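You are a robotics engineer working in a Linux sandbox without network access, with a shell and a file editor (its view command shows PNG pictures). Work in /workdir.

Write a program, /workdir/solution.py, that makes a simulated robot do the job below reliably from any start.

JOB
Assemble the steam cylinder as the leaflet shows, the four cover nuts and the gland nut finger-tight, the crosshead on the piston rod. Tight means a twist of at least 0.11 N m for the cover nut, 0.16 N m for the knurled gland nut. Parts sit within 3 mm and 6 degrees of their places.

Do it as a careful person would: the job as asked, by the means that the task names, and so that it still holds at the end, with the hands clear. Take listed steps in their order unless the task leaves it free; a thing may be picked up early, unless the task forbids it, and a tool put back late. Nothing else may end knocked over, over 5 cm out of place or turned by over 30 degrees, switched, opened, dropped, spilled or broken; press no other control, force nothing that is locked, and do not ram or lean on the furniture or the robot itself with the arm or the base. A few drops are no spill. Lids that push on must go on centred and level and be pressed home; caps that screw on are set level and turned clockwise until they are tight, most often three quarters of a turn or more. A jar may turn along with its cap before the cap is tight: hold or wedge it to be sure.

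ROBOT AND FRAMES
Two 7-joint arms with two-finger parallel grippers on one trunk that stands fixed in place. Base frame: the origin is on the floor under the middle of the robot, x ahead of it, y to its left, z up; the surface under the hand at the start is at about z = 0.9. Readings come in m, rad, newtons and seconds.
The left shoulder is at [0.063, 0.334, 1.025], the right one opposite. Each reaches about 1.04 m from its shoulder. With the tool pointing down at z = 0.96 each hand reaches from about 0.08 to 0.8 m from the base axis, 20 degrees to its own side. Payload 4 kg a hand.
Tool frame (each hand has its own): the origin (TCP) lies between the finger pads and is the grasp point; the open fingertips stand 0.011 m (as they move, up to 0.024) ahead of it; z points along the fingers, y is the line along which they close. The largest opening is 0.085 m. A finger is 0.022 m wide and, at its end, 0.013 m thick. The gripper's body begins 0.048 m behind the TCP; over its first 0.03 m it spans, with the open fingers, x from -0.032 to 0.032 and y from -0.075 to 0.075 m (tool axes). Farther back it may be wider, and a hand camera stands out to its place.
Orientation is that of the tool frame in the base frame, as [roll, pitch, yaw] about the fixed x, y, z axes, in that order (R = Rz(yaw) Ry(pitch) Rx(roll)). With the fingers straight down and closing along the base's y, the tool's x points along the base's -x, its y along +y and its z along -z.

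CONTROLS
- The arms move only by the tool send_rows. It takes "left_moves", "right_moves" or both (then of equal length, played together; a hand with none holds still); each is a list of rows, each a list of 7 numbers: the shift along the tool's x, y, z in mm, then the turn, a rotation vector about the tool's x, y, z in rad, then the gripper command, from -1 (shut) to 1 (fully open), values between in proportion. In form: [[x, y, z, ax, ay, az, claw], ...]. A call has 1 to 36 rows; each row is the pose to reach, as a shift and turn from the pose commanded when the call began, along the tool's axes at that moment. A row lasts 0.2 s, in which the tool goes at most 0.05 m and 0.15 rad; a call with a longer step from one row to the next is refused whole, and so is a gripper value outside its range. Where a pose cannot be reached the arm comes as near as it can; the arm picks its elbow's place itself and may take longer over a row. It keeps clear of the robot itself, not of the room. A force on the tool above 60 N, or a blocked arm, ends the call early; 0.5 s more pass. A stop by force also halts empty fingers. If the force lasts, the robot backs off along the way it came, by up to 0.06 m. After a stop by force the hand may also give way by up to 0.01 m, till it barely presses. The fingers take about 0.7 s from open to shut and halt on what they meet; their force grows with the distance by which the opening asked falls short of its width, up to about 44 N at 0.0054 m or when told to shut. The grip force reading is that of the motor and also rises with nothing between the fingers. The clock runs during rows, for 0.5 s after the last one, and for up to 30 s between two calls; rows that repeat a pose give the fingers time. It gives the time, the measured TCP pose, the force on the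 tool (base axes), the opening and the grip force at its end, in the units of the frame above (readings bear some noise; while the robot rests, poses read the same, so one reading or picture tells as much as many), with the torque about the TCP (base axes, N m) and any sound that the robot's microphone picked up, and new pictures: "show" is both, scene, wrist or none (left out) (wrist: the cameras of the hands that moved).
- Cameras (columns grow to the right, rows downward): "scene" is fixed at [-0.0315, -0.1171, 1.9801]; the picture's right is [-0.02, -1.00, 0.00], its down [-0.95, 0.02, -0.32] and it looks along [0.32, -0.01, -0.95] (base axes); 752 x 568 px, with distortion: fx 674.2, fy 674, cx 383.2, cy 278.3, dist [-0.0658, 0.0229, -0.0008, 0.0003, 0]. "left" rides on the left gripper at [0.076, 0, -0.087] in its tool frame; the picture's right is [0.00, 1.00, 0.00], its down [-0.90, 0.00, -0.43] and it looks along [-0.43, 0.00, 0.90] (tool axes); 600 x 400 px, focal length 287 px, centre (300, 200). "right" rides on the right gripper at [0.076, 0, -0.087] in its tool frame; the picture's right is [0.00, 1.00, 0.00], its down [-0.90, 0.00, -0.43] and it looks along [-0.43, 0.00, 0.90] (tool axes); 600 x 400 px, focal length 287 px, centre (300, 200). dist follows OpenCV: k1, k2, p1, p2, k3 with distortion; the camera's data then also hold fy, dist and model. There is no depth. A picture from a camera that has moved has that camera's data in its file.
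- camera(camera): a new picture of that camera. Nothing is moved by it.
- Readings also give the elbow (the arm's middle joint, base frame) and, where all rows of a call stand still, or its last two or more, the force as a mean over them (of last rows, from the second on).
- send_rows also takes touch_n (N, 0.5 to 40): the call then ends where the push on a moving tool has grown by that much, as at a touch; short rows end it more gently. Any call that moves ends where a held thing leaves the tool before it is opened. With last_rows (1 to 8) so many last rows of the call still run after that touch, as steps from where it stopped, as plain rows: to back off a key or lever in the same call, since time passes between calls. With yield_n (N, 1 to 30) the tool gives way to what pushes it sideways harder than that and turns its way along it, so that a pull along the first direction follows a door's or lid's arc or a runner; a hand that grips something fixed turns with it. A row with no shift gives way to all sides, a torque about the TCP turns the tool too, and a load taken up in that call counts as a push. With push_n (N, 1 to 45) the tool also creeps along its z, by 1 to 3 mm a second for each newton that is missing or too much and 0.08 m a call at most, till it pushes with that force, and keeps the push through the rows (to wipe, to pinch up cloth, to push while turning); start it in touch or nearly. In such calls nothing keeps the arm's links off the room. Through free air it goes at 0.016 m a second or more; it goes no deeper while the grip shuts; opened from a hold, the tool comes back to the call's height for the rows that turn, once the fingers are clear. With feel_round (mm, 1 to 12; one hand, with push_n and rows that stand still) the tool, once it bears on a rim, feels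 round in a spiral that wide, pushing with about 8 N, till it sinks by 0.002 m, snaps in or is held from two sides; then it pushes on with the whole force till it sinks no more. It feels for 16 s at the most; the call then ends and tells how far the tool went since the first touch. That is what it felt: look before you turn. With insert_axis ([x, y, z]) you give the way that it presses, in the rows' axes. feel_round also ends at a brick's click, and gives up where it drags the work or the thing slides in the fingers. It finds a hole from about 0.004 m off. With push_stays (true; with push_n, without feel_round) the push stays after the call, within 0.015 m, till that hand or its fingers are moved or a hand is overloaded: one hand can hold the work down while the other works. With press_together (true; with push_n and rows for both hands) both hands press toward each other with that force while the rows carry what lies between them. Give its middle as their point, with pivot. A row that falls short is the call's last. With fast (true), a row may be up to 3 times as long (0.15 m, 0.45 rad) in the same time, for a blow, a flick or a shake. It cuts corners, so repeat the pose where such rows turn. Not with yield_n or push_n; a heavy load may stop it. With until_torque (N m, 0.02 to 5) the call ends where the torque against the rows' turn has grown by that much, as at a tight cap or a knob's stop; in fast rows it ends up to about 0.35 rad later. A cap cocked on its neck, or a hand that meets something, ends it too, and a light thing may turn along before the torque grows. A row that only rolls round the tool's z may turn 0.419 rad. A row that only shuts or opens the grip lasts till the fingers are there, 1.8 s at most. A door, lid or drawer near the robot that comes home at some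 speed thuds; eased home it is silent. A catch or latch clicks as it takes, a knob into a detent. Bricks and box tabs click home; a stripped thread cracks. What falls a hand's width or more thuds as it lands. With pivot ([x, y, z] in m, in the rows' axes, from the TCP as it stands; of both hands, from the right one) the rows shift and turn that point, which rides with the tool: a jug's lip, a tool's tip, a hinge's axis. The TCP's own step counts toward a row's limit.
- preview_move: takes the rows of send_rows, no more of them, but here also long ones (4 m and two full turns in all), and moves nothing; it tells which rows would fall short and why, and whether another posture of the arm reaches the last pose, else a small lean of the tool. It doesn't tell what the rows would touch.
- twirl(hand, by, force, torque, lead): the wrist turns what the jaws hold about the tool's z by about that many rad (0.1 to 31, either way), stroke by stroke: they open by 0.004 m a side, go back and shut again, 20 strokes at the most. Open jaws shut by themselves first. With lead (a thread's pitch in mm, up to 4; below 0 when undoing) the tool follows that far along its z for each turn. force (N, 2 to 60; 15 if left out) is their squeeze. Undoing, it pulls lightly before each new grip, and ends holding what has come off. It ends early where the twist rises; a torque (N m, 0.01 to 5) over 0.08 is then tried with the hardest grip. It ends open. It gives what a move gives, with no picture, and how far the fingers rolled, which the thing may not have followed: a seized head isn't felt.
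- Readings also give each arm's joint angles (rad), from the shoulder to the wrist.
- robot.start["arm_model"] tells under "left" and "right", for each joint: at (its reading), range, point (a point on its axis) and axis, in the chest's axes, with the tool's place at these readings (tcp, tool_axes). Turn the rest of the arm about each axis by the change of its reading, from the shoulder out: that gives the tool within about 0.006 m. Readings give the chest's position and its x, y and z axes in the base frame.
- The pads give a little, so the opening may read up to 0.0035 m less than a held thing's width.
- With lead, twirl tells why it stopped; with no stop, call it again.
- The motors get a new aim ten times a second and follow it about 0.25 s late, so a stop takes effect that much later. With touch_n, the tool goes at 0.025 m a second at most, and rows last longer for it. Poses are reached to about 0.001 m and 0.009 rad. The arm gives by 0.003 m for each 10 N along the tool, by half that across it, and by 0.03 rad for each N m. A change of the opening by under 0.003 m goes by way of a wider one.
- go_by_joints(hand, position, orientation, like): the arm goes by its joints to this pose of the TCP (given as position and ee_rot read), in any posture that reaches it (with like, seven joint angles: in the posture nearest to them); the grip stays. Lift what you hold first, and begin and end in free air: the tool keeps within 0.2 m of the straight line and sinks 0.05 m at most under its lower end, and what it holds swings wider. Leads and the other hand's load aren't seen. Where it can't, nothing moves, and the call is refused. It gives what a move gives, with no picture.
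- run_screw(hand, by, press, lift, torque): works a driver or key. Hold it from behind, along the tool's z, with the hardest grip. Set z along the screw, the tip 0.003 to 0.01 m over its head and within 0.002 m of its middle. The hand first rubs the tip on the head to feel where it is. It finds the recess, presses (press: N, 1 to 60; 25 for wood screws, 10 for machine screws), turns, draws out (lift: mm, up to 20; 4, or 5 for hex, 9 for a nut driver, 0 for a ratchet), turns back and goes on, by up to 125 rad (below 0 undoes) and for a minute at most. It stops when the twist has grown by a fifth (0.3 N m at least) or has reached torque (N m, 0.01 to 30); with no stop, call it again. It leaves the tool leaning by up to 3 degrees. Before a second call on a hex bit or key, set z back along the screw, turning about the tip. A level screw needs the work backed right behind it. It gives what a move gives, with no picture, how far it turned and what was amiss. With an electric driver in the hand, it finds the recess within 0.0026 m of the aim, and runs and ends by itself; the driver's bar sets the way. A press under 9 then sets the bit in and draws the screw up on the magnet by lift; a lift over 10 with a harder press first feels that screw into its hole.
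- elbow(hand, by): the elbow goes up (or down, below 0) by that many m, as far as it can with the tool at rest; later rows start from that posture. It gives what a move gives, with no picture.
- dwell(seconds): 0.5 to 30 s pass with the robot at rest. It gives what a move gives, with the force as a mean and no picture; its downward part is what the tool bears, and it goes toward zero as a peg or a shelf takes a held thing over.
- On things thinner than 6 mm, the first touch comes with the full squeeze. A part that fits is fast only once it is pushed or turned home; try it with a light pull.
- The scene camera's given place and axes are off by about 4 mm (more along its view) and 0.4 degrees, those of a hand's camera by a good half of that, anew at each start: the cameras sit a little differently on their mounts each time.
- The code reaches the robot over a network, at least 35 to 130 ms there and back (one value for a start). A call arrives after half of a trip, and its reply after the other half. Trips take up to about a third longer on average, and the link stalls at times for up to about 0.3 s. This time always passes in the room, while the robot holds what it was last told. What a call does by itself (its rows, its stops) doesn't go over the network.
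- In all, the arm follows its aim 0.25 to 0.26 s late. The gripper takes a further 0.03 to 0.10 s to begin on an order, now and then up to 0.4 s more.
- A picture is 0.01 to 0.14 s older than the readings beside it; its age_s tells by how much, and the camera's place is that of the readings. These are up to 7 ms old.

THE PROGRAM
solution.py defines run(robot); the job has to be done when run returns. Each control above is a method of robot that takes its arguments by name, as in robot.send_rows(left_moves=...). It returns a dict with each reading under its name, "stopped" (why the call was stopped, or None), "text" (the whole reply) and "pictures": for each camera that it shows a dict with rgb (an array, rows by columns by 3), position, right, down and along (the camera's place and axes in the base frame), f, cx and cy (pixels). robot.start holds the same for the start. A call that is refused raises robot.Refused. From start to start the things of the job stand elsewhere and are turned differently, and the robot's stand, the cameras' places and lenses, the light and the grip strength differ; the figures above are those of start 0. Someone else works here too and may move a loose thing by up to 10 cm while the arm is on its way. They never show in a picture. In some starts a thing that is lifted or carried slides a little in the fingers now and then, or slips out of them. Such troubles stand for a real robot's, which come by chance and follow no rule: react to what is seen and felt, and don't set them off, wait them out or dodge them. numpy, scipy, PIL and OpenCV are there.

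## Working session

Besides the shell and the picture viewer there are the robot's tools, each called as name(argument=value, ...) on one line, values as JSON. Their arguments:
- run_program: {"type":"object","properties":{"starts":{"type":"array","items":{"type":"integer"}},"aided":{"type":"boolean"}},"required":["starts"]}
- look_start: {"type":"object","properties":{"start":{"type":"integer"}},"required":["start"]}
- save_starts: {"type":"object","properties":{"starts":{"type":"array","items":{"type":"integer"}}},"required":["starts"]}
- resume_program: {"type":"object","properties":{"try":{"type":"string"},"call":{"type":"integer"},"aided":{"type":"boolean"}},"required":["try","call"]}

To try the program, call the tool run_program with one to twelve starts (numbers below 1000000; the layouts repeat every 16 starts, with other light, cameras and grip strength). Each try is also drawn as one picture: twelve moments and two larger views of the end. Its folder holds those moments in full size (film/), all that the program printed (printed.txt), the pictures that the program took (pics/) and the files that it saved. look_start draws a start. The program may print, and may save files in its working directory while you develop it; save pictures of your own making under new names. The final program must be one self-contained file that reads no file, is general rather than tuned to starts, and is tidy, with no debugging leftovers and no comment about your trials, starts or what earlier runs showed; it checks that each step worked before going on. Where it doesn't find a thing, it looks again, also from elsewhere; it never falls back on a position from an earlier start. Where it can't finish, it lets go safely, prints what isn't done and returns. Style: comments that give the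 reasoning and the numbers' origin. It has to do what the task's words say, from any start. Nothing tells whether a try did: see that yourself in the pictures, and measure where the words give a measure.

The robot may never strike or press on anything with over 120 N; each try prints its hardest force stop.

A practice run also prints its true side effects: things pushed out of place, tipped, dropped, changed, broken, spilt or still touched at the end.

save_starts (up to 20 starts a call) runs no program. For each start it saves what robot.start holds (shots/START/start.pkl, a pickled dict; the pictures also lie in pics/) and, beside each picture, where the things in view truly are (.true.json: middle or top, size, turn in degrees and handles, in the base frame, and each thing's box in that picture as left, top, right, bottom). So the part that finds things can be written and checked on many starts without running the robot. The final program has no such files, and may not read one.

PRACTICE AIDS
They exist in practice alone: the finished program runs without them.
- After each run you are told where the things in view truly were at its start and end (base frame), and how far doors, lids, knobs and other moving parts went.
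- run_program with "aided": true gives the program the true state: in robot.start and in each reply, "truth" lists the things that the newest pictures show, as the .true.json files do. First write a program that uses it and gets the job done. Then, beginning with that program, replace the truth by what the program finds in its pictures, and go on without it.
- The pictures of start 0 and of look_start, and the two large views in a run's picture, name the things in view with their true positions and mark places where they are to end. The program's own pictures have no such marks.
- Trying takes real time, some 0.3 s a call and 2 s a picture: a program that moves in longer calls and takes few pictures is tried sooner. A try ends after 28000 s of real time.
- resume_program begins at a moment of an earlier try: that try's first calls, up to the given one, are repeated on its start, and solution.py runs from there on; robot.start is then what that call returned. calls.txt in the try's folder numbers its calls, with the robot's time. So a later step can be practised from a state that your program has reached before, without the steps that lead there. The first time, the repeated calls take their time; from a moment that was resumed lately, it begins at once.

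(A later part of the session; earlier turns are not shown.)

```bash
cd /workdir; cat src/f_station.py
```

```text
# ------------------------------------------------------------- finding and moving loose parts

# Large parts come first: once they are known, their holes cannot be taken for rings.
PARTS = {GASKET: 1, COVER: 1, PISTON: 1, GLAND: 1, CROSSHEAD: 1, RING: 2, BUSH: 1, NUT: 4}
# Between them these views show all sides of the cylinder and the bench to both sides of it.
# Each is aimed at x, y from the cylinder, facing an azimuth, at a slant (degrees), from a distance.
TOURS = {"left": [(-0.08, -0.08, 0, 25, 0.32), (-0.05, 0.22, 45, 25, 0.32), (0.12, 0.25, 90, 5, 0.3),
                  (0, 0, 90, 25, 0.32), (0.03, 0, 180, 25, 0.32), (0.14, -0.02, 250, 15, 0.32),
                  (0, 0, 270, 35, 0.33), (-0.1, -0.15, 290, 25, 0.3)],
         "right": [(-0.1, -0.25, 0, 25, 0.3), (-0.1, -0.48, -45, 25, 0.3), (-0.1, -0.42, -90, 5, 0.3),
                   (-0.1, -0.4, 180, 15, 0.3), (-0.1, -0.3, 90, 35, 0.32)]}
BENCH_FRONT = -0.188    # the bench's edge, from the cylinder
WORK_AREA = np.array([0.03, -0.07, 0]), (0.23, 0.55)    # its middle, from the cylinder, and half its size
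# Leeways, as for refine. One view hardly tells height, so that stays with what the part rests on.
PROPPED = np.array([5 * MM, 5 * MM, 0.2 * MM, 0.05, 0.05, 0.2])
# In the tool's axes. The pads fix a held part's turn about x. As it is gripped, its depth between
# the fingers is known from what it rests on; what slides later on goes along the fingers.
GRIPPED = np.array([2 * MM, 1 * MM, 0.2 * MM, 0.005, 0.01, 0.05])
HELD = np.array([0.3 * MM, 1 * MM, 3 * MM, 0.005, 0.03, 0.05])


class Station:
    """What is known of the bench, and the means to take parts from it and to set them down."""

    def __init__(self, robot):
        self.bench = Bench()
        self.left, self.right = self.arms = [Arm(robot, side, self.bench) for side in ("left", "right")]
        self.cylinder = None
        self.fitted = []            # the parts that are on the cylinder
        self.chance = np.random.default_rng(0)

    def loose(self, shape=None):
        return [thing for thing in self.bench.things
                if thing.shape in PARTS and thing not in self.fitted and shape in (None, thing.shape)]

    def missing(self, shape):
        return PARTS[shape] - sum(thing.shape is shape for thing in self.bench.things)

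    def use(self, arm):
        """Only one arm is over the bench at a time."""
        (self.right if arm is self.left else self.left).park()
        return arm

    def go(self, arm, goal):
        if not arm.travel(goal):
            raise Trouble(f"there is no clear way for the {arm.side} arm")

    # ---- looking

    def survey(self):
        """Find the fixtures, calibrate both cameras and find the parts."""
        self.find_fixtures()
        views = []
        for arm in self.arms:
            own = self.tour(arm)
            if not calibrate(own, self.bench):
                own += self.tour(arm, shift=0.04)
                if not calibrate(own, self.bench):
                    raise Trouble(f"the {arm.side} camera's views of the bench do not agree")
            # The hand that does the fitting is the one to measure the cylinder.
            if arm is self.left and not self.measure(self.cylinder, own):
                raise Trouble("the cylinder does not look as it should")
            views += own
        self.measure(self.leaflet, views)       # if that fails, the first look is good to 3 mm
        # The board is of the same wood as the bench, so that only some of its edges show.
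        find(BOARD, 1, self.place(-0.1, -0.24), (0.1, 0.1), views, self.bench, least=0.3)
        self.take_stock(views, self.place(*WORK_AREA[0]), WORK_AREA[1])

    def place(self, x, y, z=0.0):
        return carried(self.cylinder.frame, np.array([x, y, z]))

    def measure(self, fixture, views):
        """Take a fixture's pose anew, now that the cameras are calibrated; False if it hardly shows."""
        self.bench.things.remove(fixture)
        seen = fit_near(fixture.shape, self.bench.ground(fixture.middle[None])[0], 0.012, views, self.bench)
        self.bench.things.append(fixture)
        self.note("measure", seen, fixture)
        if seen.score > FAINT:
            fixture.frame = seen.frame
        return seen.score > FAINT

    def find_fixtures(self):
        """Look from high up, where nothing can be hit, till cylinder and leaflet are seen.
        The cameras are not yet calibrated, which lowers the scores."""
        for arm in self.arms[::-1]:
            arm.unfold()
        views = []
        for x, y, yaw, least in ((0.27, 0.25, 0.15, 0.44), (0.3, 0.2, 0.7, 0.41),
                                 (0.36, 0.3, 0.3, 0.38), (0.27, 0.3, 1.2, 0.34)):
            for arm in self.arms:
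                arm.travel(pose((x, arm.sign * y, HIGH), turn(arm.sign * yaw * Z) @ FINGERS_DOWN))
                views.append(arm.look())
            self.bench.things = []
            cylinder = find(CYLINDER, 1, np.array([0.45, 0.1, 0]), (0.2, 0.3), views, self.bench, least)
            if cylinder:            # the leaflet stands to its right
                self.cylinder = cylinder[0]
                leaflet = find(LEAFLET, 1, self.place(0.1, -0.36), (0.12, 0.12), views, self.bench, least)
                if leaflet:
                    self.leaflet = leaflet[0]
                    self.bench.things += [Thing(shape, self.cylinder.frame) for shape in BYSTANDERS]
                    return
            self.bench.things = []
        raise Trouble("the cylinder and its leaflet are not to be seen")

    def tour(self, arm, shift=0.0):
        """Pictures of this arm's side of the bench; a `shift` gives other viewpoints."""
        self.use(arm)
        views = [arm.look_at(self.place(x + shift, y + shift), azimuth * DEG + 10 * shift, distance, slant * DEG)
                 for x, y, azimuth, slant, distance in TOURS[arm.side]]
        return [view for view in views if view]

    def take_stock(self, views, middle, half):
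        """Forget the loose parts within `half` (x, y) of a place, and look there for all that are missing."""
        for part in self.loose():
            if (np.abs(part.middle - middle)[:2] < half).all():
                self.bench.things.remove(part)
        for shape in PARTS:
            count = self.missing(shape) + (self.missing(BUSH) if shape is RING else 0)
            if count > 0 and shape is not BUSH:
                for part in find(shape, count, middle, half, views, self.bench):
                    under = shifted(pose(part.frame[:3, 3]), -STAND.height * Z)
                    if (shape is GASKET and abs(under[2, 3] - self.bench.height) < 2 * MM
                            and all(thing.shape is not STAND for thing in self.bench.things)):
                        self.bench.things.append(Thing(STAND, under))

    def look_round(self, place):
        """Find anew what lies near a place: a part may be moved by 0.1 m, or roll as far."""
        arm = self.use(self.left if place[1] > -0.1 else self.right)
        place = place * (1, 1, 0) + self.bench.height * Z
        views = [arm.look_at(place, azimuth, 0.33, 20 * DEG) for azimuth in np.arange(4) * np.pi / 2]
        self.take_stock([view for view in views if view], place, (0.14, 0.14))

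    def locate(self, shape):
        """The loose part of this kind that lies nearest to the cylinder."""
        for shift in (0.0, 0.04, -0.04):
            if not self.loose(shape):
                print(f"looking over the whole bench for a {shape.name}")
                views = self.tour(self.left, shift) + self.tour(self.right, shift)
                self.take_stock(views, self.place(*WORK_AREA[0]), np.add(WORK_AREA[1], abs(shift)))
        if not self.loose(shape):
            raise Hopeless(f"no {shape.name} is to be seen")
        return min(self.loose(shape), key=lambda part: length(part.middle - self.cylinder.middle))

    def sight(self, arm, part):
        """Look at a part that the hand is over and note where it is. Gives how far it has moved."""
        views, before = [arm.look()], Thing(part.shape, part.frame)
        if self.bench.hides(carried(part.frame, part.shape.skin[::5]), views[0].eye, [part]).mean() > 0.4:
            return 0.0              # the flange may come between camera and fingertips
        seen = refine(part, views, self.bench, RESTING if is_upright(part) else PROPPED)
        if seen.score < CERTAIN and is_upright(part):
            self.bench.things.remove(part)
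            places = part.frame[:3, 3] + lattice(spread(0.015, 1.5 * MM), spread(0.015, 1.5 * MM), 0)
            other = fit(part.shape, upright(part.shape, min(10 * DEG, 6 * MM / part.shape.reach)),
                        places, views, self.bench, RESTING)
            self.bench.things.append(part)
            seen = other if other.score > seen.score + 0.05 else seen
        if seen.score < (FAINT if length(seen.middle - part.middle) < 2 * MM else LIKELY):
            raise Trouble(f"the {part.shape.name} is not where it was", part.middle)
        part.frame, part.score = seen.frame, seen.score
        if not part.shape.period:   # a round part has no turn of its own
            part.frame = pointed(pose(seen.frame[:3, 3], before.frame[:3, :3]), seen.frame[:3, 2])
        return length(carried(part.frame, part.shape.skin) - carried(before.frame, part.shape.skin)).max()

    def sight_held(self, arm, leeway):
        """See how the part sits in the hand that is to fit it. False if it does not show, or is tipped."""
        view, shape, options = arm.look(), arm.held.shape, []
        for shift in np.array([0, 3, -3, 6, -6])[:, None] * MM * np.eye(3)[leeway[:3].argmax()]:
            options.append(refine(Thing(shape, view.tool @ shifted(arm.held.frame, shift)), [view],
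                                  self.bench, leeway, axes=view.tool[:3, :3]))
        seen = max(options, key=lambda seen: seen.score)
        self.note("grip", seen, view)
        held = np.linalg.inv(view.tool) @ seen.frame
        if seen.score < FAINT or np.pi - lean_of(held) > 7 * DEG:
            return False
        # The turn of a small part is known better from the pads on its faces than from a picture.
        # So is its lean, unless a large part has plainly swung between the pads.
        turned = held if shape in (GASKET, COVER) else arm.held.frame
        swung = shape.reach > 0.05 and np.pi - lean_of(held) > 1.5 * DEG
        arm.held = Thing(shape, pointed(pose(held[:3, 3], turned[:3, :3]), held[:3, 2] if swung else -Z))
        return True

    def note(self, *what):
        pass

    # ---- handling

    def take(self, part, grasp):
        """Take the part and lift it. False if it turns out to lie so differently that the grasp
        has to be planned anew."""
        arm, pinch = self.use(grasp.arm), grasp.pinch
        grip = np.linalg.inv(part.frame) @ grasp.tool       # the grasp follows the part as it is seen
        arm.opening = pinch.opening
        self.go(arm, backed(grasp.tool, HOVER))
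        if self.sight(arm, part) > 4 * MM:
            return False
        try:
            if not arm.line(backed(part.frame @ grip, 0.014), step=5 * MM, touch_n=6):
                raise Trouble(f"the hand met something on its way to the {part.shape.name}", part.middle)
            if self.sight(arm, part) > 4 * MM:
                return False
            tool = part.frame @ grip
            arm.line(backed(tool, 0.012))
            # Heights read up to 1.5 mm wrong, so go 2 mm deeper unless the fingertips touch.
            if arm.touch(tool[:3, 2] * 0.014, 4):
                if within(tool, arm.tool[:3, 3])[2] < -3 * MM:
                    raise Trouble(f"the fingers could not get round the {part.shape.name}", part.middle)
                arm.line(backed(arm.aim, 1.2 * MM))
            arm.grip(0.0)
            # The pads give by up to 3.5 mm; a nut may be held across its flats or its corners.
            if not -3.5 * MM < arm.width - pinch.width < (2 * MM if grasp.square else 5 * MM):
                width = arm.width
                arm.grip(pinch.opening)
                raise Trouble(f"the fingers shut to {width / MM:.0f} mm on the {part.shape.name}", part.middle)
            # Closing has centred the part between the pads; along them it stays where it was.
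            off = within(arm.tool, carried(tool, 0.02 * Z)) - 0.02 * Z
            arm.held = Thing(part.shape, shifted(np.linalg.inv(grip), off * (1, 0, 1)))
            arm.pinch, arm.held_width, arm.source = pinch, arm.width, part
            self.bench.things.remove(part)
            if grasp.square:
                self.sight_held(arm, GRIPPED)
        finally:
            arm.withdraw(HOVER - max(0, -within(part.frame @ grip, arm.aim[:3, 3])[2]))
        arm.check_hold()
        return True

    def spots(self, arm):
        """Clear places on the bench for the held part, the best first."""
        shape = arm.held.shape
        if shape.reach > 0.05 and is_upright(arm.source) and arm.source.frame[2, 3] < self.bench.height + 0.02:
            yield arm.source.frame[:3, 3]       # a large part is best put back where it was
        cell = 5 * MM
        xs, ys = np.arange(BENCH_FRONT, 0.2, cell), np.arange(-0.55, 0.35, cell)
        places = self.place(0, 0) + lattice(xs, ys, 0)
        free = (self.bench.distance(places + 2.5 * MM * Z) > 2 * MM).reshape(len(xs), len(ys))
        free[0] = False
        room = cv2.distanceTransform(free.astype(np.uint8), cv2.DIST_L2, 5).ravel() * cell
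        edge = places[:, 0] - places[0, 0]
        # Room round it counts most; then a short way, the left hand's own side, and being far
        # enough from the bench's edge for a dropped part to stay on it.
        worth = (np.minimum(room, shape.reach + 0.04) - 0.04 * length(places - arm.tool[:3, 3])
                 - 0.1 * np.maximum(0.05 - places[:, 1], 0) - (places[:, 1] < -CROSSING) / 10 + 0.2 * np.minimum(edge, 0.1))
        # Close to the cylinder the hand has no room, and behind it on the right the leaflet is in the way.
        x, y, _ = (places - self.cylinder.middle).T
        worth[(room < shape.half[0] + cell) | (edge < 0.045) | (np.hypot(x, y) < 0.135) | ((x > 0) & (y < 0.1))
              | (arm.sign * places[:, 1] < -CROSSING)] = -1
        while worth.max() > -1:
            place = places[worth.argmax()]
            worth[length(places - place) < 0.025] = -1
            yield place

    def laid(self, arm, place, yaw, righting):
        """The tool pose that puts the held part on a place. If `righting`, that is upright, or so near
        to it that the part rights itself or at least comes off its head; otherwise it is as it lay."""
        held = arm.held
        tool = spun(yaw) @ np.linalg.inv(held.frame)
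        short = np.pi - lean_of(tool) - (STEEPEST - DEG)
        if not righting or (short > held.shape.rights and lean_of(arm.source.frame) < 110 * DEG):
            tool = spun(yaw) @ arm.source.frame @ np.linalg.inv(held.frame)
        elif short > 0:
            tool = pointed(tool, unit(tool[:3, 2] * (1, 1, 0)) * np.sin(STEEPEST - DEG) - Z * np.cos(STEEPEST - DEG))
        points = np.vstack([hand_points(arm.pinch.opening, arm.held_width)[:, :3],
                            carried(held.frame, held.shape.skin)])
        return shifted(tool, place - np.r_[carried(tool, held.middle)[:2], carried(tool, points)[:, 2].min()])

    def placings(self, arm):
        """Tool poses at which to let go of the held part, each with the part as it will then lie. First come
        those after which the left hand can take it well, then any that right it, and last its old place."""
        held, cloud = arm.held, hand_points(arm.pinch.opening, arm.held_width)
        places = list(itertools.islice(self.spots(arm), 60))
        for (righting, choosy), place in itertools.product(((True, True), (True, False), (False, False)), places):
            tools = np.array([self.laid(arm, place, yaw, righting) for yaw in np.arange(24) * 15 * DEG])
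            tools = tools[workable(arm, tools) & workable(arm, tools + pose(0.025 * Z) - pose())]
            for tool in sorted(tools, key=lambda tool: abs(arm.roll_of(tool) - arm.roll_of(arm.aim))):
                part = landed(Thing(held.shape, tool @ held.frame), place[2])
                if (side_room(shifted(tool, 2 * MM * Z), cloud, self.bench, []) < 2 * MM
                        or self.bench.distance(carried(part.frame, held.shape.skin) + 4 * MM * Z).min() < 2 * MM):
                    continue
                regrasp = choosy and best_grasp([self.left], part, self.bench, only_square=is_upright(part))
                if not choosy or (regrasp and regrasp.stands and (regrasp.cost < 3 or not is_upright(part))):
                    yield tool, part
        yield arm.source.frame @ np.linalg.inv(held.frame), arm.source

    def set_down(self, arm):
        """Put the held part on the bench and draw the hand back."""
        for tool, part in self.placings(arm):
            if arm.travel(shifted(tool, 0.025 * Z)):
                arm.check_hold()
                arm.touch(-0.033 * Z, 3 + 60 * part.shape.reach)
                arm.check_hold()
                arm.release()
                self.bench.things.append(part)
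                arm.withdraw(HOVER)
                return part
        raise Hopeless(f"there is no free place to set the {arm.held.shape.name} down")

    def drag(self, part):
        """Press lightly on a part that lies too close to something, and draw it into the open.
        False if there is no way to."""
        for arm, tool, way in drags(self.arms, part, self.bench, self.chance):
            self.use(arm).opening = 0.0
            if arm.travel(backed(tool, HOVER)):
                self.note("drag", part, arm, tool, way)
                if arm.line(backed(tool, 0.012), step=5 * MM, touch_n=6):
                    arm.settle(backed(tool, 0.008))
                    if arm.touch(tool[:3, 2] * 0.024, 3):
                        arm.rub(way, 5)
                arm.withdraw(HOVER)
                self.look_round(part.middle)
                return True
        return False

    def shift_out(self, part, clumsy=False):
        """Bring a part that cannot be taken squarely to a better place, or at least nearer to that.
        After `clumsy` tries a hemmed-in part is dragged, even if there seems to be a grasp."""
        grasp = best_grasp(self.arms, part, self.bench)
        if (grasp is None or (grasp.cost > 18 - 6 * clumsy and part.shape.reach < 0.02)) and self.drag(part):
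            return
        if grasp is None:
            raise Trouble(f"the {part.shape.name} lies where the fingers cannot get at it", part.middle)
        if self.take(part, grasp):
            self.set_down(grasp.arm)

    def fetch(self, shape, clumsy=False):
        """End with a part of this kind held squarely in the left hand."""
        for _ in range(8):
            part = self.locate(shape)
            grasp = best_grasp([self.left], part, self.bench, only_square=True)
            if grasp is None or grasp.cost > 7.5:
                self.shift_out(part, clumsy)
            elif self.take(part, grasp):
                return
        raise Trouble(f"the {shape.name} would not come to lie where it can be taken", part.middle)

    def recover(self, trouble):
        """After a step has failed: empty the hands, and look again where things may have changed."""
        place = trouble.place
        for arm in self.arms:
            if arm.held and arm.holds():
                self.set_down(arm)
            elif arm.held:
                arm.release()
                place = arm.tool[:3, 3]
        if place is not None:
            self.look_round(place)
```

```bash
cd /workdir; cat src/g_job.py; cat dev/build.sh dev/ed.py dev/stock.py dev/p.py
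```

```text
# ------------------------------------------------------------------------------------ the job

# Heights above the bench, measured on the cylinder and by assembling it (m).
FLANGE, STUD_TOP, BORE_BOTTOM, ROD_TOP = 0.100, 0.127, 0.022, 0.167
COVER_SEAT, COVER_TOP, BOX_TOP = 0.098, 0.113, 0.143
NUT_START, GLAND_START, GLAND_SEAT, CROSSHEAD_SEAT = 0.122, 0.139, 0.133, 0.151
PITCH = 1.5 * MM


class Assembly(Station):
    """The steps of the leaflet. Each finds its part in the left hand and leaves the hand clear."""

    def seat(self, height, at=np.zeros(3), yaw=0.0):
        return self.cylinder.frame @ pose(at + height * Z, turn(yaw * Z))

    def bring(self, seats, gate):
        """Carry the held part to 15 mm above the height at which it first meets something, over the
        handiest of some equally good seats. Gives that seat."""
        arm = self.left

        def tools(seat):
            tool = seat @ np.linalg.inv(arm.held.frame)
            return [shifted(tool, (self.place(0, 0, gate + 0.015) - seat[:3, 3]) * Z), tool]

        for seat in sorted(seats, key=lambda seat: abs(arm.roll_of(tools(seat)[0]) - arm.roll_of(arm.aim))):
            if arm.reaches(tools(seat)).all() and arm.travel(tools(seat)[0]):
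                arm.check_hold()
                if not self.sight_held(arm, HELD):
                    raise Trouble(f"the {arm.held.shape.name} has shifted or tipped in the fingers")
                return seat
        raise Trouble(f"there is no clear way to the cylinder with the {arm.held.shape.name}")

    def slide_on(self, seat, gates, force, slack=6 * MM):
        """Lower the held part till its underside is at the seat. `gates` are the heights at which it
        may catch on an edge: just above each the hand is set right, and on one it feels round. It counts
        as down within `slack`, or in the end within a third of the last gate: it may slide in the fingers."""
        arm, name = self.left, self.left.held.shape.name

        def gap():
            return carried(arm.tool, arm.held.frame[:3, 3])[2] - seat[2, 3]

        def tool(above, yaw=0.0):
            return shifted(seat, above * Z) @ spun(yaw) @ np.linalg.inv(arm.held.frame)

        try:
            heights = [self.place(0, 0, gate)[2] - seat[2, 3] for gate in gates]
            arm.line(tool(heights[0] + 4 * MM), step=5 * MM, touch_n=force)
            for gate, after in zip(heights, heights[1:] + [-6 * MM]):
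                for yaw in np.array([0, 0, 1.2, -1.2]) * DEG:
                    arm.settle(tool(gate + 4 * MM, yaw), arm.held.frame[:3, 3])
                    depth = gap() - after - 4 * MM
                    if arm.touch(-depth * Z, force) and gap() > max(after + 5 * MM, slack):
                        arm.check_hold()
                        arm.feel_round(force + 2)
                        arm.touch(-max(gap() - after - 4 * MM, MM) * Z, force)
                    arm.check_hold()
                    self.note("slide", gate, gap())
                    if gap() < max(after + 6 * MM, slack):
                        break
                if gap() > max(after + 6 * MM, slack, gate / 3):
                    raise Trouble(f"the {name} sticks {gap() / MM:.0f} mm above its place")
        except Trouble:
            if arm.holds():         # else it may well have fallen into place, as the next check will show
                arm.withdraw(heights[0] + 0.015 - gap())
                raise

    def let_go(self, seat, rise):
        """Open, count the part as fitted, and lift the hand clear."""
        part = Thing(self.left.held.shape, seat)
        self.left.release()
        self.bench.things.append(part)
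        self.fitted.append(part)
        self.left.withdraw(rise)
        return part

    def not_fitted(self, part, why):
        """Count a part as lost again; gives the trouble to be raised."""
        self.fitted.remove(part)
        self.bench.things.remove(part)
        return Trouble(f"the {part.shape.name} {why}", part.middle)

    def confirm(self, part):
        """Pictures from two or more sides must show the part within 2 mm and 4 degrees of its seat."""
        views, bearing = [], np.arctan2(*(self.cylinder.middle - part.middle)[1::-1])
        for swing in (-0.8, 0.8, 2.4, -2.4):
            view = self.left.look_at(part.middle, bearing + swing, 0.22, 35 * DEG)
            views += [view] if view else []
            if len(views) >= 2:
                seen = refine(part, views, self.bench, LEANING)
                self.note("seated", seen, part)
                askew = turn_between(part.frame, seen.frame)[:3 if part.shape.period else 2]
                if (seen.score > FAINT and length(seen.middle - part.middle) < 2 * MM and length(askew) < 4 * DEG
                        and (part.shape is not GASKET or is_reddish(part, views, self.bench))):
                    return
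        raise self.not_fitted(part, "does not sit in its place")

    def fit_gasket(self):
        seat = self.bring([self.seat(FLANGE, yaw=quarter * np.pi / 2) for quarter in range(4)], STUD_TOP)
        # The fingertips reach below the gasket and must stop short of the flange, so it drops the rest.
        below = fingertip(self.left.width) - self.left.held.frame[2, 3]
        self.slide_on(shifted(seat, (max(below, 0) + 4 * MM) * Z), [STUD_TOP], 3)
        self.confirm(self.let_go(seat, 0.04))

    def fit_piston(self):
        seat = self.bring([self.seat(BORE_BOTTOM, yaw=yaw) for yaw in np.arange(8) * np.pi / 4], STUD_TOP)
        self.slide_on(seat, [FLANGE], 8, slack=0.012)
        self.confirm(self.let_go(seat, HOVER))
        self.bench.headroom = self.bench.height + CROSSHEAD.height + 0.015

    def fit_cover(self):
        seat = self.bring([self.seat(COVER_SEAT, yaw=quarter * np.pi / 2) for quarter in range(4)], ROD_TOP)
        self.slide_on(seat, [ROD_TOP, STUD_TOP - 3 * MM], 8, slack=2.5 * MM)
        self.confirm(self.let_go(seat, 0.06))

    def tighten(self, torque):
        """Turn the nut between the open fingers on by small steps, till it resists with `torque`.
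        False if it still runs freely, or if the pads ride over its corners first."""
        arm = self.left
        idle = arm.twist(4)
        arm.grip(0.0)
        for step in range(14):
            arm.roll(3 * DEG)
            twist = arm.twist(1) - idle
            self.note("tight", step, idle, twist)
            if twist > torque and arm.twist(5) - idle > torque:
                return True
            if step > 5 and twist < torque / 4:
                break
        return False

    def screw(self, nut, start, sweep, torque):
        """Run the nut down in strokes of `sweep` from the tool pose `start`, tighten it, and lift
        the hand clear. Gives how far it has gone down its thread."""
        arm, width, turned = self.left, self.left.pinch.width, 0.0
        if length((start - arm.aim)[:3, 3]) > 8 * MM:       # it fell from the fingers on the way down
            arm.line(start, step=2 * MM, touch_n=5)
        arm.settle(start)
        for stroke in range(int(10 * 2 * np.pi / sweep)):   # the longest thread has six turns
            # A light grip for the first turn, which lets the nut find its thread.
            arm.grip(width - 2.5 * MM if turned < 2 * np.pi else 0.0)
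            if not width - 1.5 * MM < arm.width < width + 3.5 * MM:
                break
            # A stop takes effect late, and the hand then swings back: this only finds the seat.
            free = arm.roll(sweep, PITCH * sweep / (2 * np.pi), until_torque=0.15)
            self.note("stroke", stroke, free)
            angle = arm.roll_of(arm.aim) - arm.roll_of(start)
            turned += angle
            arm.grip(width + 8 * MM)
            if not free:
                arm.unwind(start @ spun(angle % (60 * DEG)))        # back by whole faces of a hexagon
                tight = self.tighten(torque)
                arm.grip(width + 8 * MM)
                if tight:
                    nut.frame = pose(nut.frame[:3, 3], arm.aim[:3, :3] @ FINGERS_DOWN @ turn(np.pi / 2 * Z))
                    arm.withdraw(0.06)
                    return PITCH * turned / (2 * np.pi)
            arm.unwind(start)
        arm.grip(width + 8 * MM)
        arm.withdraw(0.06)
        raise self.not_fitted(nut, "has not taken to its thread")

    def fit_nut(self):
        """The nuts go on crosswise. The knuckles would meet the piston rod if the fingers closed
        toward it, so each stroke runs from 60 degrees before the tangent to 60 degrees past it."""
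        arm = self.left
        stud = STUDS[[0, 2, 1, 3][sum(part.shape is NUT for part in self.fitted)]] * MM
        bearing, sweep = np.arctan2(stud[1], stud[0]), 120 * DEG
        starts = [self.seat(COVER_TOP + 3 * MM + fingertip(0.017), stud, bearing + side + sweep / 2)
                  @ pose(rotation=FINGERS_DOWN) for side in (0, np.pi)]
        start = min(starts, key=lambda start: abs(arm.roll_of(start @ spun(sweep / 2))))
        seat = pose(self.place(*stud[:2], NUT_START), start[:3, :3] @ arm.held.frame[:3, :3])
        self.slide_on(self.bring([seat], STUD_TOP), [STUD_TOP], 3, slack=2.5 * MM)
        nut = self.let_go(shifted(seat, (COVER_TOP - NUT_START) * Z), 0.0)
        if self.screw(nut, start, sweep, 0.19) < NUT_START - COVER_TOP - PITCH:
            self.confirm(nut)

    def fit_packing(self):
        """A bush or ring is taken down the rod to the stuffing box, let fall in, and pressed flush."""
        arm = self.left
        seat = self.bring([self.seat(BOX_TOP, yaw=yaw) for yaw in np.arange(8) * np.pi / 4], ROD_TOP)
        self.slide_on(seat, [ROD_TOP], 3)
        dropped = not arm.holds()
        part = self.let_go(shifted(seat, -0.01 * Z), 0.012)
        if dropped:                 # it has gone down the rod, unless it is to be found elsewhere
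            self.bench.things.remove(part)
            self.look_round(part.middle)
            if not self.missing(part.shape):
                self.fitted.remove(part)
                raise Trouble(f"the {part.shape.name} has fallen beside the rod")
            self.bench.things.append(part)
            return
        arm.grip(0.017)             # just round the rod, over the ring's face
        arm.touch(-0.018 * Z, 8)
        proud = arm.tool[2, 3] - fingertip(arm.width) - seat[2, 3]
        self.note("proud", proud)
        arm.withdraw(0.045)
        if proud > 3 * MM:
            raise Hopeless(f"the packing stands {proud / MM:.0f} mm out of the stuffing box")

    def fit_gland(self):
        arm, sweep = self.left, 280 * DEG
        start = arm.with_roll(self.seat(GLAND_START - 2 * MM + fingertip(0.045)) @ pose(rotation=FINGERS_DOWN),
                              -sweep / 2)
        seat = pose(self.place(0, 0, GLAND_START), start[:3, :3] @ arm.held.frame[:3, :3])
        self.slide_on(self.bring([seat], ROD_TOP), [ROD_TOP - 0.01], 4)
        gland = self.let_go(shifted(seat, (GLAND_SEAT - GLAND_START) * Z), 0.0)
        self.screw(gland, start, sweep, 0.26)
        self.confirm(gland)

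    def fit_crosshead(self):
        """The leaflet shows it with its pin hole toward the cylinder's port face."""
        seat = self.bring([self.seat(CROSSHEAD_SEAT, yaw=yaw) for yaw in (np.pi / 2, -np.pi / 2)], ROD_TOP)
        self.slide_on(seat, [ROD_TOP], 6)
        if self.left.holds():
            self.left.touch(-5 * MM * Z, 12)
        self.confirm(self.let_go(seat, 0.05))

    def clear_surroundings(self):
        """Once the cover is on, the hand no longer fits beside the cylinder: move such parts first."""
        covered = Bench()
        for _ in range(12):
            covered.things = self.bench.things + [Thing(COVER, self.seat(COVER_SEAT))]
            for part in sorted(self.loose(), key=lambda part: -length(part.middle - self.cylinder.middle)):
                if part.shape is not COVER and length((part.middle - self.cylinder.middle)[:2]) < 0.16:
                    grasp = best_grasp([self.left], part, covered, only_square=True)
                    if grasp is None or grasp.cost > 5:
                        self.shift_out(part, self.clumsy)
                        break
            else:
                return

    def attempt(self, shape, step):
        """Fetch the part, if any, and do the step; what goes wrong is cleared up and tried again."""
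        trouble = None
        for tries in range(8):
            self.clumsy = tries >= 2
            try:
                if trouble:
                    self.recover(trouble)
                if shape:
                    self.fetch(shape, self.clumsy)
                return step()
            except Trouble as new:
                trouble = new
                print(f"trying again: {trouble}")
        raise Hopeless(str(trouble))

    def finish(self):
        """Set down what is held and take both hands away."""
        for arm in self.arms:
            try:
                if arm.held and arm.holds():
                    self.set_down(arm)
                arm.park()
            except (Trouble, Hopeless) as trouble:
                print(f"while clearing away: {trouble}")


def run(robot):
    job = Assembly(robot)
    steps = ([("gasket", GASKET, job.fit_gasket), ("piston", PISTON, job.fit_piston),
              ("room round the cylinder", None, job.clear_surroundings), ("back cover", COVER, job.fit_cover)]
             + [(f"cover nut {number}", NUT, job.fit_nut) for number in (1, 2, 3, 4)]
             + [("neck bush", BUSH, job.fit_packing)]
             + [(f"packing ring {number}", RING, job.fit_packing) for number in (1, 2)]
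             + [("gland nut", GLAND, job.fit_gland), ("crosshead", CROSSHEAD, job.fit_crosshead)])
    try:
        job.survey()
        while steps:
            job.attempt(*steps[0][1:])
            print(f"done: {steps.pop(0)[0]}")
    except (Trouble, Hopeless, robot.Refused) as trouble:
        print(f"giving up: {trouble}. Not done: {', '.join(step[0] for step in steps)}")
    job.finish()
#!/bin/bash
cd /workdir; cat src/*.py > solution.py; if [ "$1" != clean ]; then cat dev/dbg.py >> solution.py; fi; for f in "${@:2}"; do cat $f >> solution.py; done
python3 -m py_compile solution.py && wc -l solution.py; python3 -m pyflakes solution.py 2>/dev/null | head
def sub(f, a, b, n=1):
    s=open(f).read(); assert s.count(a)>=1, (f,a); assert n!=1 or s.count(a)==1,(f,a,s.count(a)); open(f,'w').write(s.replace(a,b))
def cut(f, a, b, new):
    s=open(f).read(); i=s.index(a); j=s.index(b,i) if b else len(s); open(f,'w').write(s[:i]+new+s[j:])
A,B,C,W,D,E,F,G=['/workdir/src/'+f+'.py' for f in 'a_head b_shapes c_view c_wfit d_arm e_grasp f_station g_job'.split()]
exec(open('/workdir/dev/t_plan.py').read().split("\nif __name__")[0])
def stock(run,k,n=None):
    d=pickle.load(open(f'/workdir/runs/{run}/stock{k}.pkl','rb'))
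    n=int(run.split('start')[1])%16
    j=job_of(n); names=dict(ALL); names.update({s.name:s for s in BYSTANDERS})
    j.bench.things[:]=[Thing(names[nm],f) for nm,f,_ in d['things']]; j.fitted=[t for t,x in zip(j.bench.things,d['things']) if x[2]]
    j.cylinder=j.bench.things[0] if j.bench.things[0].shape is CYLINDER else [t for t in j.bench.things if t.shape is CYLINDER][0]
    for a in j.arms: a.lens.mount,a.lens.error=d['lens'][a.side]
    V=[]
    for raw,side,op,pic,truth in d['views']:
        raw=dict(raw,rgb=cv2.imdecode(raw['rgb'],1)); v=View(raw,(j.left if side=='left' else j.right).lens,op); v.rgb,v.truth,v.n=raw['rgb'],truth,pic; V.append(v)
    return j,V,d['args']
import json
def survey_views(run,j):
    L=sorted([f for f in os.listdir(f'runs/{run}/pics') if f.endswith('.png') and not f.startswith('000')],key=lambda f:int(f.split('_')[0]))
    V=[]
    for f in L[2:15]:
        d=json.load(open(f'runs/{run}/pics/{f[:-4]}.json')); d=d.get('camera',d); d['rgb']=cv2.imread(f'runs/{run}/pics/{f}')[:,:,::-1].copy()
        v=View(d,(j.left if 'left' in f else j.right).lens,.0853); v.rgb=d['rgb']; V.append(v)
    return V
def truths(V):
    return list({(t['name'],tuple(t['centre'])):t for v in V for t in v.truth if t['name'] in SH}.values())
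def dumps(run): return sorted(int(f[5:-4]) for f in os.listdir('runs/'+run) if f.startswith('stock'))
PLAN.update({13: ('gasket piston room cover', 'nut nut ring nut nut bush nut ring nut gland nut cross'),
  2: ('xcross gasket piston room cover', 'nut ring nut gland nut bush nut cross nut ring gland'),
  11: ('gasket piston room cover', 'nut ring nut bush nut gland nut ring cross nut nut cross'),
  9: ('gasket piston room cover', 'ring nut nut gland bush nut cross nut ring nut gland nut')})
```

```bash
cd /workdir; cat dev/dbg.py dev/x4.py dev/t_all.py dev/par.sh dev/ld.py; ls runs; df -h /workdir | tail -1
```

```text
# ================= development only
import pickle, time, traceback, resource
_print = print
def print(*a):
    _print(f"[{RB.last['time']:.0f}]", *a, flush=True)
np.set_printoptions(precision=1, suppress=True, linewidth=250)
TN = {'piston with rod':PISTON,'copper gasket':GASKET,'back cover':COVER,'neck bush':BUSH,'packing ring':RING,'crosshead':CROSSHEAD,'cover nut':NUT,'knurled gland nut':GLAND}
LOG = None
def log(*a):
    LOG.write(f"[{RB.last['time']:.0f}] " + ' '.join(f'{x:.2f}' if isinstance(x, float) else str(x) for x in a) + '\n'); LOG.flush()
class Rb:
    def __init__(s, robot):
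        s.r, s.start, s.Refused, s.last, s.truth, s.n, s.pic = robot, robot.start, robot.Refused, robot.start, [], 0, 0
    def __getattr__(s, n):
        def f(**k):
            r = getattr(s.r, n)(**k); s.n += 1
            if n == 'camera':
                s.truth = r.get('truth') or []; s.pic += 1
            else:
                s.last = r
                snd = [l for l in r['text'].split('\n') if 'sound' in l.lower() or 'heard' in l.lower()]
                if snd: log('   SOUND', s.n, snd)
                if r['stopped'] or n not in ('send_rows', 'dwell', 'elbow'):
                    h = 'left' if 'left_moves' in k or k.get('hand') == 'left' else 'right'
                    log('   call', s.n, n, h, {a: b for a, b in k.items() if not a.endswith('moves') and n == 'send_rows'}, (r['stopped'] or '').replace('stopped in ', '').replace('(left hand): ', '').split(';')[0].replace('the force on the tool changed by as much as was asked', 'TOUCH')[:60], 'F', np.array(r[h + '_force']), 'at', np.array(r[h + '_position']) / MM)
            return r
        return f
def truth_of(thing):
    T = [t for t in RB.truth if TN.get(t['name']) is thing.shape]
    if not T: return 'truth -'
    t = min(T, key=lambda t: length(thing.middle - t['centre']))
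    return f"true-est {(t['centre'] - thing.middle) / MM} tilt {t['tilt']} dyaw {wrapped(t['yaw'] - yaw_of(thing.frame) / DEG, thing.shape.period / DEG) if thing.shape.period else 0:.0f} z {t['foot_top_z'][0]}"
def wrap(cls, name, after=None, before=None):
    old = getattr(cls, name)
    def new(self, *a, **k):
        if before: before(self, *a, **k)
        r = old(self, *a, **k)
        if after: after(self, r, *a, **k)
        return r
    setattr(cls, name, new)
def rel(job, thing): return f"{thing.shape.name.split()[-1]}{((thing.middle - job.cylinder.frame[:3, 3]) / MM).round().astype(int).tolist()}{'T%.0f' % (lean_of(thing.frame) / DEG) if lean_of(thing.frame) > .05 else ''} {thing.score:.2f}"
def note(job, what, *a):
    arm = job.left
    if what == 'grip':
        seen, view = a; h = np.linalg.inv(view.tool) @ seen.frame
        log('grip', seen.shape.name, float(seen.score), 'pic', RB.pic, 'd', (h - arm.held.frame)[:3, 3] / MM, 'turn', turn_between(pose(rotation=arm.held.frame[:3, :3].T), pose(rotation=h[:3, :3].T)) / -DEG, truth_of(seen), 'w', arm.width / MM)
    elif what == 'seated':
        seen, part = a; log('seated', part.shape.name, float(seen.score), (seen.middle - part.middle) / MM, float(lean_of(seen.frame) / DEG), truth_of(part))
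    elif what == 'slide': log('slide gate', a[0] / MM, 'gap', a[1] / MM, 'F', arm.force)
    elif what == 'measure': log('measure', a[0].shape.name, float(a[0].score), (a[0].middle - a[1].middle) / MM)
    elif what == 'drag':
        p, ar, tool, way = a; log('drag', rel(job, p), ar.side, 'z', tool[:3, 2] * 100, 'x', tool[:3, 0] * 100, 'way', way / MM, 'cpu', time.process_time())
    elif what == 'proud': log('proud', a[0] / MM)
    else: log(what, *[round(x, 3) if isinstance(x, float) else x for x in a], 'tq', float(arm.torque[2]), 'F', arm.force, 'w', arm.width / MM, 'g', RB.last['left_grip_force'], 'roll', float(arm.roll_of(arm.tool)))
Station.note = note
wrap(Station, 'sight', lambda j, r, arm, p: log('sight', rel(j, p), 'pic', RB.pic, 'moved', r / MM, truth_of(p)))
def stock_log(j, r, views, middle, half):
    T = {(t['name'], tuple(t['centre'])): t for v in views for t in getattr(v, 'truth', []) if t['name'] in TN}.values()
    known = [p for p in j.bench.things if p.shape.name in [s.name for s in PARTS]]
    def match(p, t): return TN[t['name']].name == p.shape.name and length(p.middle - t['centre']) < (.005 if p.shape.reach < .05 else .015)
    old = getattr(j, 'old', [])
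    log('stock', RB.pic, ' '.join(rel(j, p) for p in j.loose() if not any(length(p.middle - o) < .002 for o in old)), 'missing', [s.name for s in PARTS if j.missing(s)],
        'UNSEEN', [(t['name'], ((t['centre'] - j.cylinder.frame[:3, 3]) / MM).round().astype(int).tolist(), t['tilt']) for t in T if not any(match(p, t) for p in known)],
        'GHOST', [rel(j, p) for p in j.loose() if (np.abs(p.middle - middle)[:2] < half).all() and not any(match(p, t) for t in T)])
    j.old = [p.middle for p in j.loose()]
wrap(Station, 'take_stock', stock_log)
wrap(Station, 'find_fixtures', lambda j, r: log('fixtures', j.cylinder.score, j.leaflet.score, 'pics', RB.pic))
wrap(Station, 'survey', lambda j, r: log('survey', j.cylinder.frame[:3, 3] / MM, yaw_of(j.cylinder.frame) / DEG, rel(j, j.leaflet), [rel(j, t) for t in j.bench.things if t.shape is BOARD], 'cpu', time.process_time(), 'MB', resource.getrusage(0).ru_maxrss // 1024))
wrap(Station, 'take', lambda j, r, p, g: log('took', r, g.arm.width / MM), lambda j, p, g: log('take', rel(j, p), g.arm.side, 'cost', float(g.cost), 'lean', float(180 - lean_of(g.tool) / DEG), 'cpu', time.process_time()))
wrap(Station, 'set_down', lambda j, r, arm: log('set down', rel(j, r)))
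_trouble = Trouble.__init__
def _t(s, m, place=None):
    _trouble(s, m, place); log('TROUBLE', m, 'pic', RB.pic, 'call', RB.n)
Trouble.__init__ = _t
import os
START = int(os.getcwd().rsplit('start', 1)[-1]) if 'start' in os.getcwd() else -1
_look = Arm.look
def look(self):
    pic = self.robot.camera(camera=self.side)['pictures'][self.side]
    v = View(pic, self.lens, self.width); v.n, v.side, v.truth = RB.pic, self.side, RB.truth
    v.raw = dict(pic, rgb=cv2.imencode('.png', pic['rgb'])[1]); return v
Arm.look = look
def dump(j, views, *a):
    if j.fitted or getattr(j, 'dumps', 0):
        pickle.dump(dict(things=[(t.shape.name, t.frame, t in j.fitted) for t in j.bench.things], args=a, lens={x.side: (x.lens.mount, x.lens.error) for x in j.arms},
                     views=[(v.raw, v.side, v.opening, v.n, v.truth) for v in views]), open(f'stock{RB.pic}.pkl', 'wb'))
    j.dumps = 1
wrap(Station, 'take_stock', None, dump)
_run = run
def run(robot):
    global RB, LOG
    RB, LOG = Rb(robot), open('log.txt', 'w')
    try:
        _run(RB)
    finally:
        log('end cpu', time.process_time(), 'MB', resource.getrusage(0).ru_maxrss // 1024, 'pics', RB.pic, 'calls', RB.n)

# soak: START -> (steps, names of the parts to drop in turn)
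import copy
PLAN = {}
def exp_run(robot, steps, drops, umax=.13):
    job = Assembly(robot); rng = np.random.default_rng(START); state = dict(at=None)
    N = dict(gasket=GASKET, piston=PISTON, cover=COVER, nut=NUT, bush=BUSH, ring=RING, gland=GLAND, cross=CROSSHEAD)
    def carry():
        job.bring([job.seat(.15, yaw=y * np.pi / 2) for y in range(4)], ROD_TOP); job.set_down(job.left)
    S = dict(gasket=(GASKET, job.fit_gasket), piston=(PISTON, job.fit_piston), room=(None, job.clear_surroundings), cover=(COVER, job.fit_cover),
             nut=(NUT, job.fit_nut), bush=(BUSH, job.fit_packing), ring=(RING, job.fit_packing), gland=(GLAND, job.fit_gland), cross=(CROSSHEAD, job.fit_crosshead),
             xcross=(CROSSHEAD, carry), xgland=(GLAND, carry))
    def drop():
        arm = job.left; sh = arm.held.shape
        for _ in range(50):
            u, az = umax * rng.random(), rng.uniform(60, 270) * DEG
            at = u * heading(az) + (STUDS[rng.integers(4)] * MM if sh is NUT else 0)
            h = (STUD_TOP if sh in (NUT, GASKET, PISTON) and at[:2] @ at[:2] > .03 ** 2 or sh in (GASKET, PISTON) else ROD_TOP) + .015 + rng.uniform(0, .02)
            if at[0] > -.13 and arm.travel(job.seat(h, at, rng.uniform(0, 7)) @ np.linalg.inv(arm.held.frame)): break
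        arm.check_hold()
        v = -unit(at) * .02
        arm.opening = arm.pinch.opening + .01; arm.follow([shifted(arm.aim, v * .3), shifted(arm.aim, v * .5)]); arm.twist(3); arm.grip(0.0)
        log('DROPPED', sh.name, (at / MM).round(), h / MM, 'pic', RB.pic, 'call', RB.n)
        state['dropped'] = True
        arm.check_hold()
    try:
        job.survey()
        for s in steps.split():
            job.attempt(*S[s]); print('done', s)
        for name in drops.split():
            sh = N[name]
            if PARTS[sh] - sum(p.shape is sh for p in job.fitted) < 1: continue
            state['dropped'] = False; t0 = RB.last['time']
            def step():
                if not state['dropped']: return drop()
                job.set_down(job.left)
            try:
                job.attempt(sh, step); print('RECOVERED', name, round(RB.last['time'] - t0))
            except Hopeless as t:
                print('FAILED', name, t, 'pic', RB.pic); log('FAILED')
                if any(a.held for a in job.arms): break
                PARTS[sh] -= 1
                if job.loose(sh) and job.missing(sh) < 0:
                    p = min(job.loose(sh), key=lambda part: length(part.middle - job.cylinder.middle)); p.shape = copy.copy(sh)
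    except (Trouble, Hopeless, robot.Refused) as t:
        print('GIVING UP', t)
    job.finish()
_full = _run
def _run(robot):
    return exp_run(robot, *PLAN[START]) if START in PLAN else _full(robot)
exec(open('/workdir/dev/ld.py').read())
import resource
for n in map(int,sys.argv[1:]):
    V,C,T,lens=load(n); b=station(n,C,False); W=tour(V); t=time.time(); out=f'{n:2}'
    for sh,cnt in((GASKET,1),(COVER,1),(PISTON,1),(GLAND,1),(CROSSHEAD,1),(RING,3),(NUT,4)):
        big=sh.reach>.05
        F=find(sh,cnt,C+([.03,.17,0] if big else [.02,-.16,0]),(.23,.33) if big else (.22,.42),W,b)
        out+=' |'+('MISS' if len(F)<cnt else '')
        for f in F:
            d=min((length(f.middle-t['centre']),t['tilt'],t['yaw']) for t in T if SH.get(t['name']) is f.shape)
            out+=f' {f.score:.2f}'+('BAD' if d[0]>.003 or abs(lean_of(f.frame)/DEG-d[1])>6 or (f.shape.period and not d[1] and abs(wrapped(yaw_of(f.frame)-d[2]*DEG,f.shape.period))>(1.2 if big else 5)*DEG) else '')
    print(out,round(time.time()-t),resource.getrusage(0).ru_maxrss//1024)
    # single close views
    R={}
    for th in list(b.things[6:]):
        for v in V:
            if v.tag.startswith('close') and length(np.array(eval(v.tag[v.tag.index('['):]))-th.middle)<.005:
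                r=refine(th,[v],b,RESTING if lean_of(th.frame)<.02 else LEANING)
                b.things.remove(th)
                p=b.ground((th.middle+[0,2.2*th.shape.reach,0])[None])[0]; e=fit_near(th.shape,p,.012,[v],b)
                b.things.append(th)
                R.setdefault(th.shape.name,[]).append((r.score,e.score,length((r.middle-th.middle)[:2])*1000))
    pickle.dump(R,open(f'/tmp/R{n}.pkl','wb')); pickle.dump([(t.shape.name,t.frame) for t in b.things],open(f'data/{n}/things.pkl','wb'))
#!/bin/bash
# usage: par.sh script [args] : runs layouts 0-7 and 8-15 side by side
python3 $1 0 1 2 3 4 5 6 7 > /tmp/a.txt 2>&1 & python3 $1 8 9 10 11 12 13 14 15 > /tmp/b.txt 2>&1; wait; cat /tmp/a.txt /tmp/b.txt
import pickle,time,sys,os
os.environ.setdefault('OMP_NUM_THREADS','1'); os.environ.setdefault('OPENBLAS_NUM_THREADS','1')
for f in sorted(os.listdir('/workdir/src')):
    if f.endswith('.py'): exec(compile(open('/workdir/src/'+f).read(),f,'exec'))
cv2.setNumThreads(1)
np.set_printoptions(precision=4,suppress=True,linewidth=200)
def load(n,cal=True):
    S=pickle.load(open(f'/workdir/data/{n}/shots.pkl','rb')); C,T=pickle.load(open(f'/workdir/data/{n}/truth.pkl','rb'))
    lens={p['side']:Lens(p,p['tool']) for p in S[:2]}
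    if cal:
        for s,e in pickle.load(open(f'/workdir/data/{n}/cal.pkl','rb')).items(): lens[s].error=e
    V=[]
    for p in S:
        v=View(p,lens[p['side']],p['w']); v.side,v.tag,v.rgb=p['side'],p['tag'],p['rgb']; V.append(v)
    return V,C,T,lens
def tour(V,side=None): return [v for v in V if not v.tag.startswith('close') and side in(None,v.side)]
SH={'piston with rod':PISTON,'copper gasket':GASKET,'back cover':COVER,'neck bush':BUSH,'packing ring':RING,'crosshead':CROSSHEAD,'cover nut':NUT,'knurled gland nut':GLAND}
def draw(view,things,bench,centre=None,half=40,sc=4):
    im=view.rgb[:,:,::-1].copy()
    if centre is not None:
        c=view.project(centre).round(); im=cv2.getRectSubPix(im,(2*half+1,2*half+1),tuple(map(float,c))); o=c-half
    else: o=np.zeros(2)
    im=cv2.resize(im,None,fx=sc,fy=sc,interpolation=cv2.INTER_CUBIC)
    for t in things:
        pts=t.shape.outline(within(t.frame,view.eye))[0]; pts=carried(t.frame,pts); pts=pts[view.shows(pts)]
        for u in (view.project(pts)-o+0.5)*sc-0.5: cv2.circle(im,tuple((u*16).astype(int)),14,(0,255,0),-1,cv2.LINE_AA,4)
    return im
def sheet(ims,cols,out='v/m.png'):
    ims=list(ims)
    while len(ims)%cols: ims.append(ims[0]*0)
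    cv2.imwrite(out,np.vstack([np.hstack(ims[i:i+cols]) for i in range(0,len(ims),cols)]))
def label(im,t): cv2.putText(im,t,(2,12),0,0.45,(0,0,255),1); return im
def station(n,C,big=True):
    b=Bench(); F=pickle.load(open(f'/workdir/data/{n}/big.pkl','rb')); del F[3]
    b.things=[Thing(s,f) for s,f in zip((CYLINDER,LEAFLET,BOARD,COVER,GASKET,PISTON),F)][:6 if big else 3]+[Thing(s,F[0]) for s in BYSTANDERS]
    return b
002_start0
003_start0
004_start0
005_start0
006_start0
007_start0
008_start0
009_start0
010_start0
010_start1
011_start0
012_start0
012_start1
012_start2
012_start3
013_start0
013_start2
014_start1
014_start3
014_start4
014_start5
014_start6
014_start7
014_start8
015_start10
015_start11
015_start12
015_start13
015_start14
015_start15
015_start9
017_start15
018_start3
019_start1
019_start8
020_start0
020_start11
020_start12
020_start13
020_start15
020_start2
020_start4
020_start6
020_start7
020_start9
021_start0
021_start10
021_start11
021_start12
021_start13
021_start15
021_start2
021_start3
021_start4
021_start5
021_start6
021_start9
022_start2
023_start101
023_start102
023_start103
023_start104
023_start105
023_start13
023_start15
023_start2
024_start0
025_start0
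026_start11
026_start13
026_start2
026_start9
/dev/vda        252G  3.3G   78G   4% /
```

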